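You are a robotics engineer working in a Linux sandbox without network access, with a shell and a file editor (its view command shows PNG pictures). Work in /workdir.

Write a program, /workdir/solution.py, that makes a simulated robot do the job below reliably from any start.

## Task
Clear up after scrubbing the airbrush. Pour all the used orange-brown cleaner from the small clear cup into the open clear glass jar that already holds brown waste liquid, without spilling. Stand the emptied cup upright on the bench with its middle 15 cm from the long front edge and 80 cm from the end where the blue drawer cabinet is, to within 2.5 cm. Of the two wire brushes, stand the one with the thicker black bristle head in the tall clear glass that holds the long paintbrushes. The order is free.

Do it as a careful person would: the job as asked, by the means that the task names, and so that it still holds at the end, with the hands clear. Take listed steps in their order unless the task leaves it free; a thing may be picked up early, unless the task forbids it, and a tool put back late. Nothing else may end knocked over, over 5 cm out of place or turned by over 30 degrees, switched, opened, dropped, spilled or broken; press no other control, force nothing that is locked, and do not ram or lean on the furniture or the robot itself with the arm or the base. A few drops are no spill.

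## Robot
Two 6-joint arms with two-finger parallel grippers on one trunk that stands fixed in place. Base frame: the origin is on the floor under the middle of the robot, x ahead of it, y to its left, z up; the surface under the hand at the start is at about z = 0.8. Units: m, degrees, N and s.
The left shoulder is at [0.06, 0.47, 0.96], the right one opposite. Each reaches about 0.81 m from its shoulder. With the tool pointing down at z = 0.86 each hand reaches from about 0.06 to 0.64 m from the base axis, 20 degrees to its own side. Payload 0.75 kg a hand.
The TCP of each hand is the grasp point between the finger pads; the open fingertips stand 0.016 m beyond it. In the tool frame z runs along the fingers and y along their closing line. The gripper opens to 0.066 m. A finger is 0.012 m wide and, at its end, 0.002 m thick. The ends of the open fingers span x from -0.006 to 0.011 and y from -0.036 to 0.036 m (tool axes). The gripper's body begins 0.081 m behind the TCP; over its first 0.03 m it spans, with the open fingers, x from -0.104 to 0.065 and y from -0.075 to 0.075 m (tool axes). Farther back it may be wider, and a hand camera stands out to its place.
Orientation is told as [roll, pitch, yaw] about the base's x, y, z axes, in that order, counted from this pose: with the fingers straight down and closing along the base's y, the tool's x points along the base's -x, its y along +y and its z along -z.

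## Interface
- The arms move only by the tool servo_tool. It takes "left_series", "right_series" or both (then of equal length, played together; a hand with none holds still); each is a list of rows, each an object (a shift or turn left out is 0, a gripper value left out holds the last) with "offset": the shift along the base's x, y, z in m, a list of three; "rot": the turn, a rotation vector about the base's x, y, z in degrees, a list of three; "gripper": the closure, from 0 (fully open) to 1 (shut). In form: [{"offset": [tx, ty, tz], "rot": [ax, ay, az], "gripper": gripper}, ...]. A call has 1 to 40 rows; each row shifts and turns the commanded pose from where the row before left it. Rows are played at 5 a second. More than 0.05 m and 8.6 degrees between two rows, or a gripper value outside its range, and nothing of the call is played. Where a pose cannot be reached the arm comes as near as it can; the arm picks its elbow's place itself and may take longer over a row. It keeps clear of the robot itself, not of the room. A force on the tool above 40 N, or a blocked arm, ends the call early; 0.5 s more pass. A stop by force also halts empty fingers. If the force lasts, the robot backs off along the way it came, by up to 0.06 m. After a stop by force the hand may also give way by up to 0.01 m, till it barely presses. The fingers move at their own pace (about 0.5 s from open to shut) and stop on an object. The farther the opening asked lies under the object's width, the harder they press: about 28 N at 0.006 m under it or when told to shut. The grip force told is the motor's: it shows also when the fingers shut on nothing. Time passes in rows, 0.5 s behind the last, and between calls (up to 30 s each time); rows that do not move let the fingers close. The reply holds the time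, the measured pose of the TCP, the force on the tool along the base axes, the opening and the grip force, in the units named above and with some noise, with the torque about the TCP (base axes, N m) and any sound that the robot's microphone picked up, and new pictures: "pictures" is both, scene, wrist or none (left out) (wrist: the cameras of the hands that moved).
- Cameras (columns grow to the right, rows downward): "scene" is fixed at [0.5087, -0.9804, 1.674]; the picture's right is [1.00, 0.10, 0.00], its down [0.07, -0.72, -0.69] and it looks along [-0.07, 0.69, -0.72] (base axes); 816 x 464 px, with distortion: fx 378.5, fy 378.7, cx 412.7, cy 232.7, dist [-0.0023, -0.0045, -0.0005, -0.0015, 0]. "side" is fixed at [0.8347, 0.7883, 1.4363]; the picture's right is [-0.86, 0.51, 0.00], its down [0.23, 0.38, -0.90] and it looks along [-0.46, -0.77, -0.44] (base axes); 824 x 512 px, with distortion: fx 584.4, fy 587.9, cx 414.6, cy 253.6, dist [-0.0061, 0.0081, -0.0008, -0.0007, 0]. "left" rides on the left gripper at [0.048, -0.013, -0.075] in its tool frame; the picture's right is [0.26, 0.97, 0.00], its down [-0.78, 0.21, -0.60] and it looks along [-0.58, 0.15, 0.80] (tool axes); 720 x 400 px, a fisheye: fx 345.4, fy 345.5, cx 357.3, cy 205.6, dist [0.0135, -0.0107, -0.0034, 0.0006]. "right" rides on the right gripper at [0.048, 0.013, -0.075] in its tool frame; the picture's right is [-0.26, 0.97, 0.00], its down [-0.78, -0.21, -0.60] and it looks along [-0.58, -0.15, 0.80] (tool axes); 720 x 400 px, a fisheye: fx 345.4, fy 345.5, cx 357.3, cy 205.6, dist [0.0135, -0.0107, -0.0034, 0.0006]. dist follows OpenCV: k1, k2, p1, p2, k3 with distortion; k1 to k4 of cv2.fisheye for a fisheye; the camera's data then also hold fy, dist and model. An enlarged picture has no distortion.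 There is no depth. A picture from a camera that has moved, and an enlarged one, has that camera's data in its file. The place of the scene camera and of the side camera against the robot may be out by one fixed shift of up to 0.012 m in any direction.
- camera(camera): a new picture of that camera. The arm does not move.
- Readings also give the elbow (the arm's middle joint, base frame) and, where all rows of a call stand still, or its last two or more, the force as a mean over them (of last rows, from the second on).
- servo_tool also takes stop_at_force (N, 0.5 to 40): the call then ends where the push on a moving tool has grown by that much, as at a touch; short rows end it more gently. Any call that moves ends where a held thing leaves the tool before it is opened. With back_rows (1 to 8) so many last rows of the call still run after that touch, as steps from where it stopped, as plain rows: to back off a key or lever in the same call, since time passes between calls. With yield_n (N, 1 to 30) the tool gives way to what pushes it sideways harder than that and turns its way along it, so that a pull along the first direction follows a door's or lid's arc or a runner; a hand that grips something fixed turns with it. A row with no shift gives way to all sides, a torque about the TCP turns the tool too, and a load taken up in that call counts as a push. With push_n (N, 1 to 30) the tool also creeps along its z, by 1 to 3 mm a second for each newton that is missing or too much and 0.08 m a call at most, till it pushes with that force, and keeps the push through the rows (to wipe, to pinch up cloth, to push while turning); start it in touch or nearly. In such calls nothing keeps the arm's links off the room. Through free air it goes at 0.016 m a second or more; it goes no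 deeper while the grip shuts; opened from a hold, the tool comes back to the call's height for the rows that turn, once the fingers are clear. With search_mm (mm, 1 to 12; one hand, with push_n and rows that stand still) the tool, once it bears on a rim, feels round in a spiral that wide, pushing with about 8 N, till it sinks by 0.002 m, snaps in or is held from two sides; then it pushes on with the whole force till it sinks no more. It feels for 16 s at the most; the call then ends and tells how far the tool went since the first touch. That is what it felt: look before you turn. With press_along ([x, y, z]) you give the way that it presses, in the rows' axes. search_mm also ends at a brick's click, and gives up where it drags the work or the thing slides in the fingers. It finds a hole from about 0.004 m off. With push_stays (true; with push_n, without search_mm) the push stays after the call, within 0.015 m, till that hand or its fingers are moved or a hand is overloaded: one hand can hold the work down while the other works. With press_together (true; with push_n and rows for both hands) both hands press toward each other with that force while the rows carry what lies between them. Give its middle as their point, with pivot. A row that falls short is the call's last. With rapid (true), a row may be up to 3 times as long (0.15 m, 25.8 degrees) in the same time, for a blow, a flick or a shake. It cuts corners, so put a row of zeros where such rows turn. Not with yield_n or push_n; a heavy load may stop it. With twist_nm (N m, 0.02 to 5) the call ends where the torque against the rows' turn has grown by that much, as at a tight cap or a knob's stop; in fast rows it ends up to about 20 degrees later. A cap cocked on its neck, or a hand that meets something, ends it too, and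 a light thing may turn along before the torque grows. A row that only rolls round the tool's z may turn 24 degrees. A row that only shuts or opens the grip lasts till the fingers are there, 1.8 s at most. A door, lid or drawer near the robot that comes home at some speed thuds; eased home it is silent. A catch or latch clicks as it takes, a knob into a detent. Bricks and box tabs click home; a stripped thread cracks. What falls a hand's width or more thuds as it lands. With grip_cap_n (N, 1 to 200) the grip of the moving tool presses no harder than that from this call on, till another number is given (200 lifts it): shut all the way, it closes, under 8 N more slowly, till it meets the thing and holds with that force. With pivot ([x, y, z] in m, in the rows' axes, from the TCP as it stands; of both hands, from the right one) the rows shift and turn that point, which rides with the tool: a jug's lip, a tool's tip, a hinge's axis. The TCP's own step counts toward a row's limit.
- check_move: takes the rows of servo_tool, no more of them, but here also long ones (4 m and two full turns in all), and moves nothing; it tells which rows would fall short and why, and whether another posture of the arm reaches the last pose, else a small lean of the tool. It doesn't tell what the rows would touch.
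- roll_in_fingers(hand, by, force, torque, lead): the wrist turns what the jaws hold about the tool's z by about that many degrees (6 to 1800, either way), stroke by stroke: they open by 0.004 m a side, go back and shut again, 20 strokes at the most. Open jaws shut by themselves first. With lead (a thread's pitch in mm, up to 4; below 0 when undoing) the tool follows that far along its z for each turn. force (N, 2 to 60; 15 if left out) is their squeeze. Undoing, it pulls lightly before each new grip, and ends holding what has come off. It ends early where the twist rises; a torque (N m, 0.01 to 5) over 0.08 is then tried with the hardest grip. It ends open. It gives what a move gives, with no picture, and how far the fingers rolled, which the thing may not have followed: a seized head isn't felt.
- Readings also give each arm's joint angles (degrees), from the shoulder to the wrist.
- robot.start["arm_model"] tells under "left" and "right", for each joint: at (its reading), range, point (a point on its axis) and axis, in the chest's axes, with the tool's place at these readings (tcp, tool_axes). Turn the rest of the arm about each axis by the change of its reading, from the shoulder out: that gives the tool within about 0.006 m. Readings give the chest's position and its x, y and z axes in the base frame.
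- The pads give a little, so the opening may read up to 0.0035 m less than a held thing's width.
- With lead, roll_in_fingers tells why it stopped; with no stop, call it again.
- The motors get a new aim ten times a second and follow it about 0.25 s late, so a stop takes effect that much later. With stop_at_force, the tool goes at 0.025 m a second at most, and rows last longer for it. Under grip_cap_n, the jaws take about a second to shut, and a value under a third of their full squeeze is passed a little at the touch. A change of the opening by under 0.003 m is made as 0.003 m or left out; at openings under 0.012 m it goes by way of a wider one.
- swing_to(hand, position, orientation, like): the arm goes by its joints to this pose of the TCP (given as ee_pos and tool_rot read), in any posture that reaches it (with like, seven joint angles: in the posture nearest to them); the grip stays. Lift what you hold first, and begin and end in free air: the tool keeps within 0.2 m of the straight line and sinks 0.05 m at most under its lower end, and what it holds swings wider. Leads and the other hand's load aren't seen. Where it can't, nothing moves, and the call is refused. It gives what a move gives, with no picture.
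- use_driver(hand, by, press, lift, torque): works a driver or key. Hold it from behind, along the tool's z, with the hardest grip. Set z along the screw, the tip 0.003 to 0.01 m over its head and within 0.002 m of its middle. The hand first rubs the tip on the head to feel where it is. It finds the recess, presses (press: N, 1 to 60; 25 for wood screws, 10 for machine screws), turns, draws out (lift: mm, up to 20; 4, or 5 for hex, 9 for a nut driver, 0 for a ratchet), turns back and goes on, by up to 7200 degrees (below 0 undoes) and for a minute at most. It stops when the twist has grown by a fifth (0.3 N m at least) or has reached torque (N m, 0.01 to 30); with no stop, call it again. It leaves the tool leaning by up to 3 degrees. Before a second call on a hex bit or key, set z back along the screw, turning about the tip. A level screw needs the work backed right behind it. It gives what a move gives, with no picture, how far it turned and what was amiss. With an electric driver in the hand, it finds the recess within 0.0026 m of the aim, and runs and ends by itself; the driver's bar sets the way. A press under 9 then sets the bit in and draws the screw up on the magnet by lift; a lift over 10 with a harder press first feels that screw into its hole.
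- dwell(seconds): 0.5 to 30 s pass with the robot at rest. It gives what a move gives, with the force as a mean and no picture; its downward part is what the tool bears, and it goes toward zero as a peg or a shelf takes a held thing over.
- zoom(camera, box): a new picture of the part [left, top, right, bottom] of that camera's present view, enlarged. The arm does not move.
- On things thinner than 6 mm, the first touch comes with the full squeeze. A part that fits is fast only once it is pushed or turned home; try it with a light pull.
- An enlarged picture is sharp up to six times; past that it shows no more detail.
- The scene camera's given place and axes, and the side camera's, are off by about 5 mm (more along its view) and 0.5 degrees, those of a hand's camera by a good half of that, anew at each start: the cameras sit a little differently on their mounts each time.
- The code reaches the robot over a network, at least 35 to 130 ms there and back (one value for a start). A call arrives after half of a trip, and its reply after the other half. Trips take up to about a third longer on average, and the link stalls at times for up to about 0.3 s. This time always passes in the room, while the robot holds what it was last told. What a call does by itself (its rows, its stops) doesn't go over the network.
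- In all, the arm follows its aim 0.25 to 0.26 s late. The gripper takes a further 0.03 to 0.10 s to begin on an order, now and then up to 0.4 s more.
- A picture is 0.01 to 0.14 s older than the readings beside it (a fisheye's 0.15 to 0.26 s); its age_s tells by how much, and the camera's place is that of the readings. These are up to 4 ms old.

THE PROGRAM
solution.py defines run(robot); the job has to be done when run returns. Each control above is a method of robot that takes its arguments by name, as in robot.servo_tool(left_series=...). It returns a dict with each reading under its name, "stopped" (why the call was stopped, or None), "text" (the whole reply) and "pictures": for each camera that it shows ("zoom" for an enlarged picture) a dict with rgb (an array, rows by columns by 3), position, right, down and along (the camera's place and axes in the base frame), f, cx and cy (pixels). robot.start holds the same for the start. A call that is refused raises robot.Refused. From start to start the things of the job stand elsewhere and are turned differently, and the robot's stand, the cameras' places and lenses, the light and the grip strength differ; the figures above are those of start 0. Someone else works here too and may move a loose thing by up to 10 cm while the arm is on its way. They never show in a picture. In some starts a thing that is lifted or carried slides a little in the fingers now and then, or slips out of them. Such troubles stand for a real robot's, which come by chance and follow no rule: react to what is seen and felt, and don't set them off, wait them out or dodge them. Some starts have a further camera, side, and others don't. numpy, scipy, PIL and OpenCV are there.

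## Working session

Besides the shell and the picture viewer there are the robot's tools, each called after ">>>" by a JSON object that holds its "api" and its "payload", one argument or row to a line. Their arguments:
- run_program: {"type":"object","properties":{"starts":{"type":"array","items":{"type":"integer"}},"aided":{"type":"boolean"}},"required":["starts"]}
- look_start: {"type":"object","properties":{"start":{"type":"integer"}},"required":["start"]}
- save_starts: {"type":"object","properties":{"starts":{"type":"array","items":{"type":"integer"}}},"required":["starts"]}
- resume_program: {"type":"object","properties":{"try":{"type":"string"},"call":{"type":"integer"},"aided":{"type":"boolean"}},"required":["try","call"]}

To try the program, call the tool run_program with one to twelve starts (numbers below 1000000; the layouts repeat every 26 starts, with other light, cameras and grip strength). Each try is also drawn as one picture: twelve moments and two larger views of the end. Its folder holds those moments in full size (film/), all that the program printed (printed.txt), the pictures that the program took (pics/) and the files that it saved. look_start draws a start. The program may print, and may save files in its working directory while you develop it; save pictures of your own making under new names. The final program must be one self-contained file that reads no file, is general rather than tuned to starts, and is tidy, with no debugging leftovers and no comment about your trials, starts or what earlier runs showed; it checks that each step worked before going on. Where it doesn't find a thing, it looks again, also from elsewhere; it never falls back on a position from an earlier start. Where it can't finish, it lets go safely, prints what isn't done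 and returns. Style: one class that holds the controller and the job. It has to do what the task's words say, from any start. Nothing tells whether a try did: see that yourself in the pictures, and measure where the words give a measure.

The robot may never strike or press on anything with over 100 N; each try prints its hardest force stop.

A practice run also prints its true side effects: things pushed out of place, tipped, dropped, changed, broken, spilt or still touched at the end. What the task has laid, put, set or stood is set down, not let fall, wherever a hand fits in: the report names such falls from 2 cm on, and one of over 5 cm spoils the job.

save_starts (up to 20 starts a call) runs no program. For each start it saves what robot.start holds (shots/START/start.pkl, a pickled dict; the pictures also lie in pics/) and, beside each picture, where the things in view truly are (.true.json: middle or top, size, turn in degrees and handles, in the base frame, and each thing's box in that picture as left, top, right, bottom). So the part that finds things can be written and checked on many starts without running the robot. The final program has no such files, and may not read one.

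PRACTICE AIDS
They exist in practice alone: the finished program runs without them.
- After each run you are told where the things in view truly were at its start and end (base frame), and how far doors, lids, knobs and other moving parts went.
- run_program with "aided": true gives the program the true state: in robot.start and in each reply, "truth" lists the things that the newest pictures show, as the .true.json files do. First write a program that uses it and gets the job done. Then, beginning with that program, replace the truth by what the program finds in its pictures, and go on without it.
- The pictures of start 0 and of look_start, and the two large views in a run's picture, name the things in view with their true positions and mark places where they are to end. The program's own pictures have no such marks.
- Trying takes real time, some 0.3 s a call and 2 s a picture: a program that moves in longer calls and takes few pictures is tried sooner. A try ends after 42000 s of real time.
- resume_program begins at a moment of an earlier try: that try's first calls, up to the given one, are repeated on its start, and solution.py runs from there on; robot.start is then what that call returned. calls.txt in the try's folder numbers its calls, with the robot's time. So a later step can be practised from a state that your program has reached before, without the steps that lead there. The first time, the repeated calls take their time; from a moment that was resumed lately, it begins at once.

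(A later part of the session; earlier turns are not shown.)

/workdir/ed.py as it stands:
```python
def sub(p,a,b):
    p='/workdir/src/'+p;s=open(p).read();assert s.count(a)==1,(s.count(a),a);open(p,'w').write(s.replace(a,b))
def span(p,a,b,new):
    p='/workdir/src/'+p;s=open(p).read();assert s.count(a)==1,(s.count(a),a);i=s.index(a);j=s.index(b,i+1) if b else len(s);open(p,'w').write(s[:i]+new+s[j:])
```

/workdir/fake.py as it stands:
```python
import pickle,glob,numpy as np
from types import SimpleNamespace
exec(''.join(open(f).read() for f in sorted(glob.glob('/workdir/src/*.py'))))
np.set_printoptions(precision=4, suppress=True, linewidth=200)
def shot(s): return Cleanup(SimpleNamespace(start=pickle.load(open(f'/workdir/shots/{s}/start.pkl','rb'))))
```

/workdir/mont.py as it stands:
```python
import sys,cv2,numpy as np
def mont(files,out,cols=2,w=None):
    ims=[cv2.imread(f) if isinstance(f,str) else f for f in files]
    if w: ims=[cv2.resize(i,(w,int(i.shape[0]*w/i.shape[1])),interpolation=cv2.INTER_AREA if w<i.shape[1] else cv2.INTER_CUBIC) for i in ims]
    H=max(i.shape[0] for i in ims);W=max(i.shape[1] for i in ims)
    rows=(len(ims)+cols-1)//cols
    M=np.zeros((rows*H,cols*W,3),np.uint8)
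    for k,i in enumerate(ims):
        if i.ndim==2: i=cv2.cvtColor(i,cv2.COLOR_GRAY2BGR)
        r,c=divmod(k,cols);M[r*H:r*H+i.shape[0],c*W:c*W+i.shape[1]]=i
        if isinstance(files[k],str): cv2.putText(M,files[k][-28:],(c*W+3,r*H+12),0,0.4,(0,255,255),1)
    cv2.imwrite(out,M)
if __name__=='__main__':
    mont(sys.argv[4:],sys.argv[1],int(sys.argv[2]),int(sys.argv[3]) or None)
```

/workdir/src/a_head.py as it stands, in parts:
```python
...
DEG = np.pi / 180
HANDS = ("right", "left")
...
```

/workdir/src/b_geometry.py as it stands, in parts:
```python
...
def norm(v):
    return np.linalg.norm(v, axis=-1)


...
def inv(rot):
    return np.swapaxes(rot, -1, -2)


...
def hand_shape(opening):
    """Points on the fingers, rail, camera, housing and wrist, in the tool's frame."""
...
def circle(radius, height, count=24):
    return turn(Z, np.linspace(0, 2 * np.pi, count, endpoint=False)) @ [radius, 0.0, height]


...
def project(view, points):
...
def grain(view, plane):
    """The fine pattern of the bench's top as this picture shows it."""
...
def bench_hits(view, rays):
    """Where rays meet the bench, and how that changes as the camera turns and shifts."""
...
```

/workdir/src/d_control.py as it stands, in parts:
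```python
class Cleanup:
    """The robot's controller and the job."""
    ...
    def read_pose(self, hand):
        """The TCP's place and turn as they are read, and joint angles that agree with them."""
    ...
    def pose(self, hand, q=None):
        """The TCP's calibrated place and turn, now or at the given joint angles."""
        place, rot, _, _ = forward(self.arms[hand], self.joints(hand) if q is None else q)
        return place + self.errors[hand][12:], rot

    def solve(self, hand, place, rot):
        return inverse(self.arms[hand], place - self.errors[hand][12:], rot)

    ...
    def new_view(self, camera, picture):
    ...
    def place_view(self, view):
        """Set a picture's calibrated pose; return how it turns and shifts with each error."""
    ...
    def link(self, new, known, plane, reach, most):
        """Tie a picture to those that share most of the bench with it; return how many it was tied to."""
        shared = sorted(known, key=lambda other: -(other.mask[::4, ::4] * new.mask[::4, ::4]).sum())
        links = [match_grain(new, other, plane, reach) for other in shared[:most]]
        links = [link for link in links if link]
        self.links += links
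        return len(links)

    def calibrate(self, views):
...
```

```bash
cd /workdir
for s in 2 3 6 20; do echo $s; grep -E "err|in tool" runs/008_start$s/log.txt | cut -c1-110; grep -A1 "^release call" runs/008_start$s/log.txt | grep -v -- -- | sed -n 4p; done
cat > off.py <<'EOF'
from fake import *
from mont import mont
import time
def load(run):
    calls=pickle.load(open(f'/workdir/runs/{run}/calls.pkl','rb'));D=pickle.load(open(f'/workdir/runs/{run}/data.pkl','rb'))
    c=Cleanup(SimpleNamespace(start=calls[0][2]));c.calls=calls
    return c,D
def bgr(v,a=1.): return cv2.convertScaleAbs(v.rgb[...,::-1].copy(),alpha=a)
def dots(im,v,P,col=(0,255,0),r=1):
    for u in project(v,P.reshape(-1,3)):
        if abs(u).max()<5000: cv2.circle(im,(int(round(u[0])),int(round(u[1]))),r,col,-1)
    return im
def report(c):
    ix={id(v):f'{v.camera[:2]}{i}' for i,v in enumerate(c.views)};o=[]
    for (a,ra),(b,rb) in c.links: o.append(f'{ix[id(a)]}-{ix[id(b)]}:{len(ra)}:{np.median(norm(bench_hits(a,ra)[0]-bench_hits(b,rb)[0]))*1e3:.1f}')
    print(' '.join(o))
    for v in c.views:
        if v.q is not None: print(ix[id(v)],(v.q/DEG).round(),(v.error[:3]/DEG).round(2),(v.error[3:]*1e3).round(1))
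def errs(c):
    for h in HANDS: print('  err', h, np.round(c.errors[h][:9] / DEG, 1), np.round(c.errors[h][9:] * 1e3, 1))
EOF
python3 - <<'EOF'
from off import *
c,D=load('008_start2');V=D[0]['views']
for v in V: v.error[:]=0;c.place_view(v)
c.calibrate(V);errs(c);report(c)
EOF
```

```text
2
  err right [-0.7  0.2 -0.1  4.9 -1.9 -2.1 -0.3 -0.4 -0.2] [  1.1   4.9 -10.3  -1.2  -0.7  -0.7]
  err left [ 0.3  0.2 -0.1 -3.5  2.4  1.6 -0.4  0.1 -0.1] [-1.7  3.   3.   0.8  0.4 -0.3]
   in tool [-0.0239  0.0031  0.0368] [-0.0244 -0.0012  0.0436] 0.0074
   in tool [-0.0242  0.0045  0.0368] [-0.0244 -0.0012  0.0436] 0.0074
   in tool [ 0.0091 -0.0104  0.0132] 0.0363
   in tool [0.0076 0.0079 0.0143] 0.0363
   in tool [0.0092 0.0091 0.0253] 0.0363
   in tool [ 0.0083 -0.0087  0.0156] 0.0363
  err right [-0.7  0.2 -0.3  4.9 -1.7 -2.2 -0.3 -0.3 -0.2] [ 1.   4.8 -9.6 -1.2 -0.7 -0.6]
  err left [ 0.2  0.2  0.  -3.5  2.2  1.5 -0.4  0.1 -0.1] [-1.8  3.1  1.8  0.7  0.5 -0.1]
release brush call 217 [0.371, 0.09, 0.914] -64.0 172 [0.864, 0.963]
3
  err right [-0.8 -0.1 -0.3  2.4  0.4 -0.2  0.2  0.2 -0. ] [ 0.4 -1.3 -1.5  0.4  0.4 -0.1]
  err left [ 1.3  0.   0.1 -3.3 -0.5 -0.6 -0.5  0.1  0. ] [-4.1  0.7 -0.3 -0.3 -0.5  0.1]
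   in tool [-0.0253  0.0002  0.0422] [-0.0238 -0.0027  0.0446] 0.0078
   in tool [-0.0254 -0.0008  0.0423] [-0.0238 -0.0027  0.0446] 0.0078
   in tool [0.0097 0.001  0.0119] 0.0353
   in tool [0.0073 0.0007 0.0132] 0.0353
   in tool [ 0.0055 -0.0011  0.0115] 0.0353
   in tool [0.0087 0.0013 0.0111] 0.0353
  err right [-0.8 -0.  -0.4  2.3  0.5 -0.2  0.1  0.2 -0. ] [ 0.4 -1.1 -1.7  0.4  0.2 -0.4]
  err left [ 1.2  0.1  0.  -3.3 -0.5 -0.7 -0.5  0.   0. ] [-3.9  0.5 -0.6 -0.3 -0.4  0.1]
release brush call 168 [0.489, 0.247, 0.908] -2.0 165 [0.859, 0.956]
6
  err right [ 2.1  0.4 -0.2 -5.5 -1.   4.7 -0.1 -0.   0.3] [ 0.3  0.8  0.9 -0.6  3.5  0.7]
  err left [ 1.1 -0.  -0.1 -4.6  0.8  0.2 -0.2  0.1 -0. ] [-3.2 -0.2  1.2  0.3 -3.5  1. ]
   in tool [-0.0264 -0.0006  0.043 ] [-0.0239  0.0027  0.0441] 0.0073
   in tool [-0.0283  0.0005  0.0438] [-0.0239  0.0027  0.0441] 0.0073
   in tool [ 0.0107 -0.0032  0.0145] 0.0365
   in tool [ 0.0068 -0.0028  0.0189] 0.0365
   in tool [ 0.0099 -0.002   0.0127] 0.0365
   in tool [ 0.0114 -0.0036  0.0156] 0.0365
  err right [ 2.   0.4 -0.2 -5.4 -0.9  4.6 -0.  -0.   0.3] [ 0.3  0.5  1.6 -0.5  4.1  0.3]
  err left [ 1.1 -0.1 -0.  -4.6  0.8  0.3 -0.2  0.1 -0. ] [-3.3 -0.2  1.6  0.3 -4.2  0.9]
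release brush call 177 [0.485, 0.094, 0.913] 18.0 179 [0.864, 0.962]
20
  err right [-0.9 -0.2  0.4  2.5  0.7  1.6 -0.  -0.   0.1] [ 0.   1.2 -4.5  0.5 -0.6 -0.5]
  err left [ 0.3 -0.2  0.  -0.3  0.5 -3.2  0.2  0.1  0.2] [ 0.2  2.  -0.5 -0.4  0.6 -0.6]
   in tool [-0.0231 -0.0024  0.0413] [-0.0231 -0.0008  0.0435] 0.0075
   in tool [-0.0236 -0.0021  0.0418] [-0.0231 -0.0008  0.0435] 0.0075
   in tool [0.0108 0.0006 0.014 ] 0.0354
   in tool [0.0116 0.0018 0.0118] 0.035
   in tool [0.0121 0.0018 0.0068] 0.0337
   in tool [ 0.009  -0.0006  0.0096] 0.0337
  err right [-0.9 -0.2  0.3  2.5  0.7  1.6 -0.   0.   0.1] [ 0.1  1.2 -4.3  0.5 -1.  -0.2]
  err left [ 0.3 -0.2  0.  -0.3  0.5 -3.2  0.2  0.1  0.2] [ 0.3  1.9 -0.9 -0.4  1.  -0.6]
release brush call 184 [0.387, 0.04, 0.91] 162.0 173 [0.861, 0.959]
  err right [-0.7  0.2 -0.1  4.9 -1.9 -2.1 -0.3 -0.4 -0.2] [  1.1   4.9 -10.3  -1.2  -0.7  -0.7]
  err left [ 0.3  0.2 -0.1 -3.5  2.4  1.6 -0.4  0.1 -0.1] [-1.7  3.   3.   0.8  0.4 -0.3]
si1-sc0:52:0.5 ri2-sc0:38:0.6 ri2-si1:49:0.5 le3-sc0:47:0.6 le3-ri2:82:0.3 le3-si1:70:0.5 ri4-sc0:63:0.5 ri4-ri2:85:0.3 ri4-si1:81:0.5 ri4-le3:88:0.3 ri5-le3:43:0.4 ri5-sc0:59:0.6 ri5-ri2:57:0.3 ri5-ri4:60:0.4 ri5-si1:26:0.8 ri6-sc0:60:0.7 ri6-ri5:92:0.3 ri6-le3:67:0.4 ri6-ri2:90:0.3 ri6-si1:49:0.5 ri6-ri4:96:0.3 ri7-sc0:59:0.6 ri7-si1:85:0.5 ri7-ri2:82:0.4 ri7-ri4:106:0.3 ri7-ri6:93:0.4 ri7-le3:106:0.3 ri8-ri7:69:0.5 ri8-sc0:63:0.5 ri8-ri2:67:0.7 ri8-si1:109:0.4 ri8-ri4:102:0.3 ri8-ri6:81:0.4 ri9-sc0:57:0.5 ri9-le3:78:0.4 ri9-ri4:91:0.3 ri9-ri2:83:0.4 ri9-ri5:45:0.3 ri9-si1:69:0.4 ri10-sc0:67:0.6 ri10-ri9:76:0.4 ri10-ri4:92:0.3 ri10-le3:66:0.5 ri10-ri6:85:0.4 ri10-ri5:71:0.6 le11-le3:86:0.4 le11-ri5:62:0.4 le11-sc0:38:0.6 le11-ri9:47:0.6 le11-ri6:77:0.4 le11-ri2:69:0.4 le12-sc0:31:0.8 le12-ri10:35:0.5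 le12-ri9:53:0.5 le12-ri6:48:0.4 le12-le3:56:0.5 le12-ri2:45:0.7 le13-ri9:39:0.6 le13-sc0:17:0.9 le13-ri5:50:0.5 le13-le3:54:0.6 le13-le12:94:0.4 le13-ri2:36:0.5 le14-le11:83:0.4 le14-le3:72:0.6 le14-ri5:21:1.0 le14-ri9:42:0.8 le14-le13:84:0.3 le14-ri2:57:0.5 le15-le14:61:0.7 le15-le11:66:0.5 le15-le3:54:0.9 le15-ri5:14:1.6 le15-ri6:19:2.0 le15-ri9:17:1.6 le16-ri6:56:0.4 le16-sc0:47:0.6 le16-le12:70:0.5 le16-le3:81:0.4 le16-ri10:54:0.5 le16-le11:94:0.3 le17-le3:61:0.5 le17-sc0:31:1.0 le17-le12:58:0.7 le17-ri5:38:0.7 le17-le11:83:0.4 le17-ri9:47:0.7
ri2 [ 60.  12.  59.   0. 110.  60.] [ 0.2  -0.16  0.05] [0.3 0.3 0.2]
le3 [ 61.  33.  25.   0. 123.  61.] [-0.05  0.18 -0.05] [0.3 1.  0.7]
ri4 [ 39.  26.  43.   4. 120.  20.] [0.07 0.05 0.13] [-0.1  0.5 -0.8]
ri5 [ 29.  19.  55.   1. 107. -70.] [ 0.09 -0.02  0.02] [-0.3 -0.4 -0.3]
ri6 [  22.    5.   74.   -4.   94. -144.] [0.23 0.21 0.05] [ 0.2  0.4 -0.4]
ri7 [ 40.  17.  59. -10. 109. 112.] [-0.12 -0.02  0.04] [-0.4 -0.5  0.2]
ri8 [-30.   1.  77.   3. 107.  16.] [-0.28  0.13  0.06] [-0.2  0.   1.1]
ri9 [ 62. -11.  94. -15.  77.  38.] [ 0.25 -0.13 -0.16] [ 0.1  0.3 -0. ]
ri10 [-31. -13. 102.  43. 116. -41.] [-0.48 -0.08 -0.19] [ 0.4 -0.5 -0.3]
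le11 [ 39.  26.  43.   4. 120.  20.] [ 0.    0.07 -0.07] [ 0.2 -0.1  0.3]
le12 [ 29.  19.  54.   1. 107. -70.] [ 0.04  0.12 -0.08] [-0.5 -0.2  0.1]
le13 [  22.    5.   74.   -4.   94. -144.] [0.21 0.06 0.03] [ 0.2  0.3 -0.5]
le14 [ 40.  18.  59. -10. 109. 112.] [-0.06 -0.1   0.01] [ 0.  -0.2 -0.4]
le15 [-30.   1.  77.   3. 107.  16.] [ 0.22 -0.2  -0.12] [-0.5 -0.5 -0.4]
le16 [ 62. -10.  93. -15.  77.  37.] [-0.11  0.18  0.13] [1.  0.1 0.3]
le17 [-31. -12. 103.  43. 116. -42.] [-0.29 -0.3   0.14] [-0.7 -0.4  0. ]
```

```bash
cd /workdir && python3 - <<'EOF'
from off import *
c,D=load('008_start2');ims=[]
for d in D:
    if d['call'] in (95,241,250,290):
        for v in d['views']:
            if v.camera=='left' or (v.camera=='scene' and d['call']<290): continue
            im=bgr(v,1.3);p,R=d['poses']['right'];w=[r for n,k,r in c.calls[:d['call']] if 'right_width' in r][-1]['right_width']
            dots(im,v,p+hand_shape(w)[:64]@R.T,(0,0,255),2);t=d['truth']['cup']['centre']
            dots(im,v,t+np.vstack([circle(.0195,.016,48),circle(.014,-.016)]),r=2);dots(im,v,d['truth']['brush']['centre']+np.linspace(-.049,.049,20)[:,None]*X,r=2);ims.append(im)
mont(ims,'v/a.png',4,490)
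EOF
```

```text
(no output)
```

View /workdir/v/a.png

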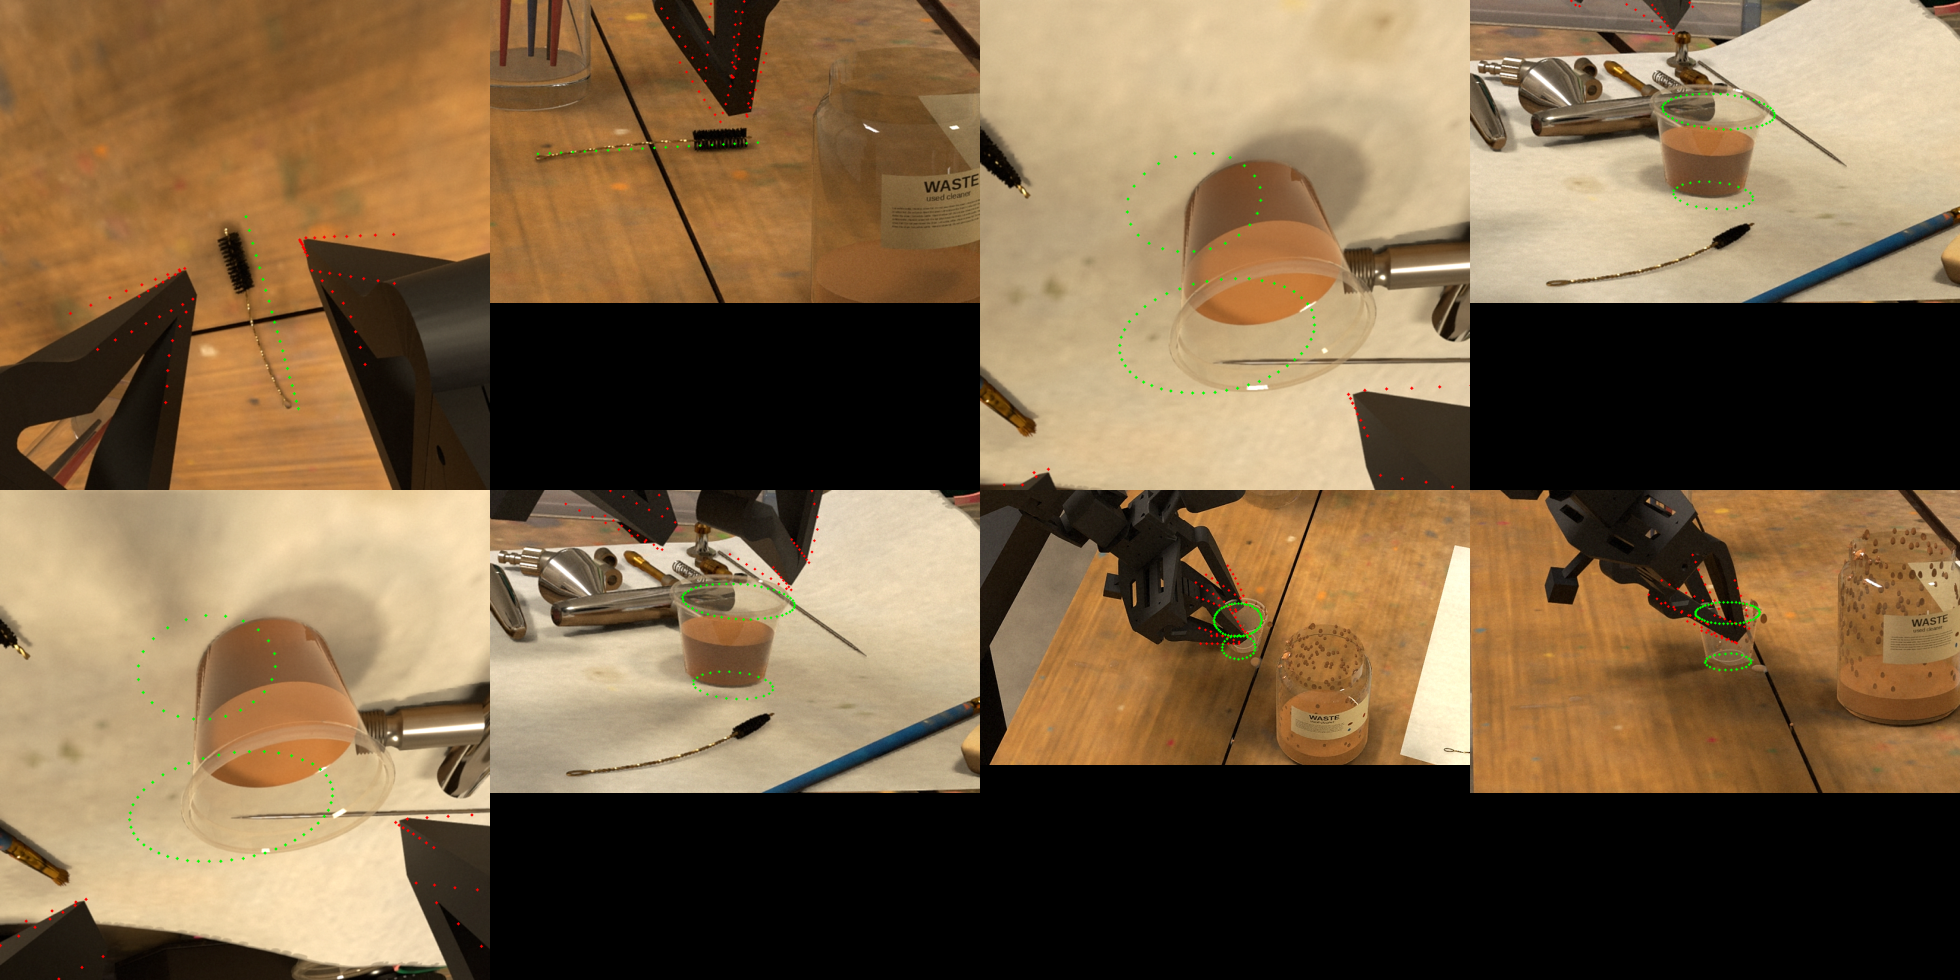

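```bash
cd /workdir && cat >> off.py <<'EOF'
import json
def allviews(c,run):
    fs=[f for f in sorted(glob.glob(f'/workdir/runs/{run}/pics/*.png')) if '/000_' not in f];V=[];last={h:np.zeros(6) for h in HANDS};ext={h:c.read_pose(h)[2] for h in HANDS}
    for i,(n,k,r) in enumerate(c.calls):
        if n in('servo_tool','dwell'):
            c.reading=r
            for h in HANDS:
                q=c.read_pose(h)[2];last[h]=np.clip(last[h]+(q-ext[h])/DEG,-1,1);ext[h]=q
        elif n in('camera','zoom'):
            f=fs.pop(0);p=json.load(open(f[:-3]+'json'));p['rgb']=cv2.imread(f)[...,::-1].copy();v=c.new_view(k['camera'],p);v.n=n;v.call=i;v.reading=c.reading;v.last=last.get(v.camera);V.append(v)
    return V
EOF
cat > t9.py <<'EOF'
from off import *
import fake,sys
run=sys.argv[1];c,D=load(run);V=allviews(c,run);c.calibrate(V[14:16]+[c.first[h] for h in HANDS]+V[:14]);errs(c)
for v in V:
    if v.camera!=sys.argv[2]: continue
    v.error[:]=0;c.place_view(v);g=grain(v,c.plane);c.links=[];c.link(g,[x for x in c.grains if x.view is not v],c.plane,.03,5)
    if len(c.links)<2: continue
    q0=v.q.copy();sg=np.array([1,1,1,3,2,2])*DEG
    for it in range(4):
        E=c.place_view(v)[:,:6];A=np.diag(sg**-2);b=-(v.q-q0)/sg**2
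        for (a,ra),(o,ro) in c.links:
            s,J=bench_hits(a,ra);m=(s-bench_hits(o,ro)[0]).ravel()/.002;J=(J@E).reshape(-1,6)/.002;A+=J.T@J;b-=J.T@m
        v.q=v.q+np.linalg.solve(A,b)
    sd=np.sqrt(np.diag(np.linalg.inv(A)))/DEG;d=(v.q-q0)/DEG;dp=(c.pose(v.camera,v.q)[0]-c.pose(v.camera,q0)[0])*1e3;v.q=q0
    if v.n=='camera' or sd[3]<.6: print(v.call,v.n[0],(q0/DEG).round().astype(int),' '.join(f'{x:5.1f}' for x in d),'sd',sd[3].round(1),'last',v.last.round().astype(int),dp.round())
    if v.n=='camera' and v.call<60: c.place_view(v)
EOF
python3 t9.py 008_start2 right;python3 t9.py 008_start6 right
```

```text
  err right [-0.7  0.2 -0.1  4.9 -1.9 -2.1 -0.3 -0.4 -0.2] [  1.1   4.9 -10.3  -1.2  -0.7  -0.7]
  err left [ 0.3  0.2 -0.1 -3.5  2.4  1.6 -0.4  0.1 -0.1] [-1.7  3.   3.   0.8  0.4 -0.3]
3 c [ 39  26  43   4 120  20]   0.1  -0.0  -0.2  -0.1   0.1   0.2 sd 0.1 last [-1  1 -1  1  1 -1] [-0.  0.  1.]
7 c [ 29  19  55   1 107 -70]   0.0   0.1  -0.3  -0.0   0.1   0.1 sd 0.1 last [-1 -1  1 -1 -1 -1] [0. 1. 1.]
10 c [  22    5   74   -4   94 -144]   0.1  -0.3   0.4  -0.1  -0.4   0.1 sd 0.1 last [-1 -1  1 -1 -1 -1] [-0.  0.  1.]
16 c [ 40  17  59 -10 109 112]  -0.0  -0.0   0.2  -0.0  -0.2  -0.0 sd 0.1 last [ 1  1 -1 -1  1  1] [ 0. -0. -1.]
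20 c [-30   1  77   3 107  16]  -0.1   0.5  -0.3   0.4   0.1   0.1 sd 0.1 last [-1 -1  1  1 -1 -1] [ 2. -0. -2.]
24 c [ 62 -11  94 -15  77  38]   0.2   0.1  -0.0  -0.4   0.0   0.1 sd 0.1 last [ 1 -1  1 -1 -1  1] [0. 0. 0.]
28 c [-31 -13 102  43 116 -41]   0.1   0.6   0.2   0.3  -0.1  -0.4 sd 0.0 last [-1 -1  1  1  1 -1] [ 2.  0. -2.]
64 z [-31 -13 103  43 117 -42]   0.3   1.8  -2.1   0.3   0.9   1.4 sd 0.0 last [-1 -1  1  1  1 -1] [ 6. -3.  3.]
68 z [-31 -13 103  43 117 -42]  -0.0   0.1   0.4   0.2   0.0  -0.4 sd 0.0 last [-1 -1  1  1  1 -1] [-0.  1. -1.]
72 z [-31 -13 103  43 117 -42]  -0.5  -0.2   1.5  -0.0  -0.4  -1.7 sd 0.0 last [-1 -1  1  1  1 -1] [-2. -0. -5.]
82 c [  53   48   48   -8   75 -125]   0.1  -0.2   0.3  -0.5  -0.3   0.4 sd 0.1 last [ 1  1 -1 -1 -1 -1] [0. 0. 1.]
93 z [  53   52   49   -9   70 -124]  -0.5   0.0   0.1   1.0  -0.2  -0.4 sd 0.6 last [ 1  1  0 -1 -1  0] [ 1. -1. -1.]
105 c [  54   51   43  -11   79 -111]   0.1  -0.4   0.6  -0.5  -0.4   0.4 sd 0.1 last [ 1 -1 -1 -1  1  1] [ 0. -0.  1.]
125 z [-29 -24 107  32 105 -94]  -0.3   0.4   0.6   0.3  -0.5  -1.0 sd 0.1 last [-1 -1  1  1  1  1] [ 2. -1. -4.]
132 z [-29 -24 107  32 105 -94]  -0.4   0.5   0.4   0.3  -0.4  -1.0 sd 0.1 last [-1 -1  1  1  1  1] [ 2. -1. -3.]
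154 z [-29 -24 107  33 105 -94]   0.0   0.3   0.1   0.2  -0.2  -0.2 sd 0.0 last [-1 -1  1  1  1  1] [ 1.  0. -1.]
169 z [ -32  -21  108   38  107 -100]  -0.2   0.7   0.5   0.3  -0.4  -0.9 sd 0.1 last [-1  1  1  1  1 -1] [ 2. -1. -4.]
175 z [ -32  -21  108   38  107 -100]  -0.0   0.4   0.3   0.2  -0.3  -0.3 sd 0.1 last [-1  1  1  1  1 -1] [ 2. -0. -2.]
191 z [ -35  -17  109   44  113 -108]   0.1   0.1   0.2   0.3  -0.1  -0.0 sd 0.0 last [-1  1  1  1  1 -1] [ 1.  1. -0.]
195 z [ -35  -17  109   44  113 -108]   0.5   0.2   0.3   0.4  -0.4   0.0 sd 0.1 last [-1  1  1  1  1 -1] [ 2.  2. -1.]
201 z [ -35  -17  109   44  113 -108]   0.1   0.1   0.2   0.3  -0.1  -0.1 sd 0.0 last [-1  1  1  1  1 -1] [ 1.  1. -1.]
205 z [ -35  -17  109   44  113 -108]   0.5   0.3   0.4   0.3  -0.5  -0.0 sd 0.1 last [-1  1  1  1  1 -1] [ 2.  2. -2.]
224 z [ -35  -17  109   44  113 -108]   0.1   0.1   0.3   0.3  -0.1  -0.2 sd 0.0 last [-1  1  1  1  1 -1] [ 1.  1. -1.]
237 c [33 41 68 -8 32  6]  -0.0   0.1  -0.4   0.0   0.2   0.0 sd 0.3 last [ 1  1 -1 -1 -1  1] [1. 0. 2.]
261 z [  17   44   50   36  105 -109]   0.2  -0.3   0.2  -0.0  -0.2   0.2 sd 0.1 last [-1  1 -1 -1  1 -1] [-1.  2.  2.]
268 z [  24   39   59   16   92 -106]   0.1  -0.2   0.2   0.1  -0.3   0.2 sd 0.1 last [ 1 -1  1 -1 -1  1] [-1.  1.  0.]
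276 z [ 57  48  72 -76  99 -56]  -1.0   0.0  -0.2  -0.6  -0.5  -1.1 sd 0.3 last [ 1  1  0 -1  1  1] [ 7. -5.  1.]
284 c [ 59  23 113 -76  27 102]  -0.3   0.1  -0.5   0.6   0.3  -1.0 sd 0.3 last [ 0  1  1 -1 -1  1] [ 3. -1.  1.]
  err right [ 2.1  0.4 -0.2 -5.5 -1.   4.7 -0.1 -0.   0.3] [ 0.3  0.8  0.9 -0.6  3.5  0.7]
  err left [ 1.1 -0.  -0.1 -4.6  0.8  0.2 -0.2  0.1 -0. ] [-3.2 -0.2  1.2  0.3 -3.5  1. ]
3 c [ 39  25  44   3 119  20]   0.0   0.1  -0.2  -0.1   0.1   0.0 sd 0.0 last [-1  1 -1  1  1 -1] [ 0.  0. -0.]
7 c [ 29  19  54   2 107 -71]   0.1   0.2  -0.3  -0.2   0.2   0.1 sd 0.0 last [-1 -1  1 -1 -1 -1] [0. 0. 0.]
10 c [  22    5   74   -4   94 -144]   0.1  -0.2   0.3  -0.2  -0.3   0.2 sd 0.0 last [-1 -1  1 -1 -1 -1] [-0.  0. -0.]
16 c [ 40  17  59 -10 109 112]   0.0  -0.3   0.6  -0.1  -0.3   0.1 sd 0.0 last [ 1  1 -1 -1  1  1] [-0. -1. -1.]
20 c [-30   1  77   3 107  16]  -0.2   0.0   0.0   0.3  -0.3  -0.1 sd 0.1 last [-1 -1  1  1 -1 -1] [ 1. -1. -0.]
24 c [ 62 -11  94 -15  76  38]  -0.0   0.1  -0.1   0.1   0.2  -0.0 sd 0.1 last [ 1 -1  1 -1 -1  1] [-0. -0. -0.]
28 c [-31 -12 102  43 116 -41]  -0.0  -0.2   0.0   0.2  -0.0  -0.1 sd 0.0 last [-1 -1  1  1  1 -1] [-0.  0.  1.]
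64 z [-31 -13 103  43 116 -41]  -0.1   0.1  -0.3   0.3   0.3   0.6 sd 0.0 last [-1 -1  1  1  1 -1] [ 0. -0.  2.]
68 z [-31 -13 103  43 116 -41]  -0.1  -0.3   0.0   0.1   0.1   0.0 sd 0.0 last [-1 -1  1  1  1 -1] [-1.  1.  1.]
72 z [-31 -13 103  43 116 -41]   0.1  -0.3   0.2   0.1  -0.1   0.2 sd 0.0 last [-1 -1  1  1  1 -1] [-1.  1.  1.]
81 c [  55   47   53  -10   72 -125]  -0.1   0.3  -0.3   0.1   0.2   0.1 sd 0.1 last [ 1  1  1 -1 -1 -1] [ 1. -1. -2.]
114 z [ 54  42  63 -10  86 -66]  -0.2  -0.0   0.4   0.1  -0.2   0.2 sd 0.4 last [ 0 -1 -1  1  1 -1] [ 0. -2. -2.]
122 c [  24   32   91   56   69 -121]   0.1  -0.0   0.2   0.1  -0.3   0.0 sd 0.1 last [-1 -1  1  1 -1 -1] [-0.  1. -1.]
125 z [  24   33   91   56   69 -121]   0.1  -0.1   0.2   0.1  -0.4   0.1 sd 0.1 last [-1  0  1  1 -1 -1] [-0.  0. -1.]
130 z [  28   37   91   58   64 -123]   0.0   0.2  -0.1  -0.1  -0.1   0.1 sd 0.1 last [ 1  1  1  1 -1 -1] [ 0.  0. -1.]
146 z [ 43  29  56  27  56 124]   0.1   0.2  -0.1   0.0  -0.3   0.1 sd 0.4 last [ 1 -1 -1 -1 -1  1] [-0.  2. -1.]
150 z [ 43  29  56  27  56 124]   0.2   0.3  -0.4  -0.2  -0.0   0.3 sd 0.2 last [ 1 -1 -1 -1 -1  1] [-0.  2. -1.]
156 z [ 46  41  39  27  59 129]   0.3   0.3  -0.2  -0.2  -0.4   0.3 sd 0.5 last [ 1  1 -1 -1  1  1] [-0.  3. -2.]
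160 z [ 46  41  39  27  59 129]   0.0   0.8  -1.1   0.1   0.2   0.4 sd 0.2 last [ 1  1 -1 -1  1  1] [ 1.  2. -1.]
184 z [ 42  27  61  32  53 120]   0.2   0.2   0.1  -0.0  -0.5   0.2 sd 0.4 last [-1 -1  1  1 -1 -1] [-0.  2. -2.]
195 c [28 39 70  8 31 -7]  -0.1   0.2  -0.4  -0.2   0.2   0.2 sd 0.3 last [-1  1  1  1 -1 -1] [ 2. -1.  0.]
219 z [ 32  41  55 -32 108 116]  -0.2  -0.3   0.8   0.0  -0.4   0.4 sd 0.0 last [-1 -1 -1  1  1  1] [-1. -3. -1.]
226 z [ 25  32  68 -14  91 115]  -0.1  -0.2   0.5  -0.1  -0.3   0.2 sd 0.0 last [-1 -1  1  1 -1 -1] [-1. -1. -1.]
234 z [-11  36  96  81  88  44]  -0.1  -0.5   0.9   0.4  -0.2  -0.5 sd 0.1 last [-1  1  1  1  1 -1] [-2. -0.  1.]
242 c [ 55  22 114 -67  25  96]  -0.2   0.1   0.3  -1.2   0.1   1.2 sd 0.2 last [ 1  1  1 -1 -1  1] [ 1. -3. -2.]
```

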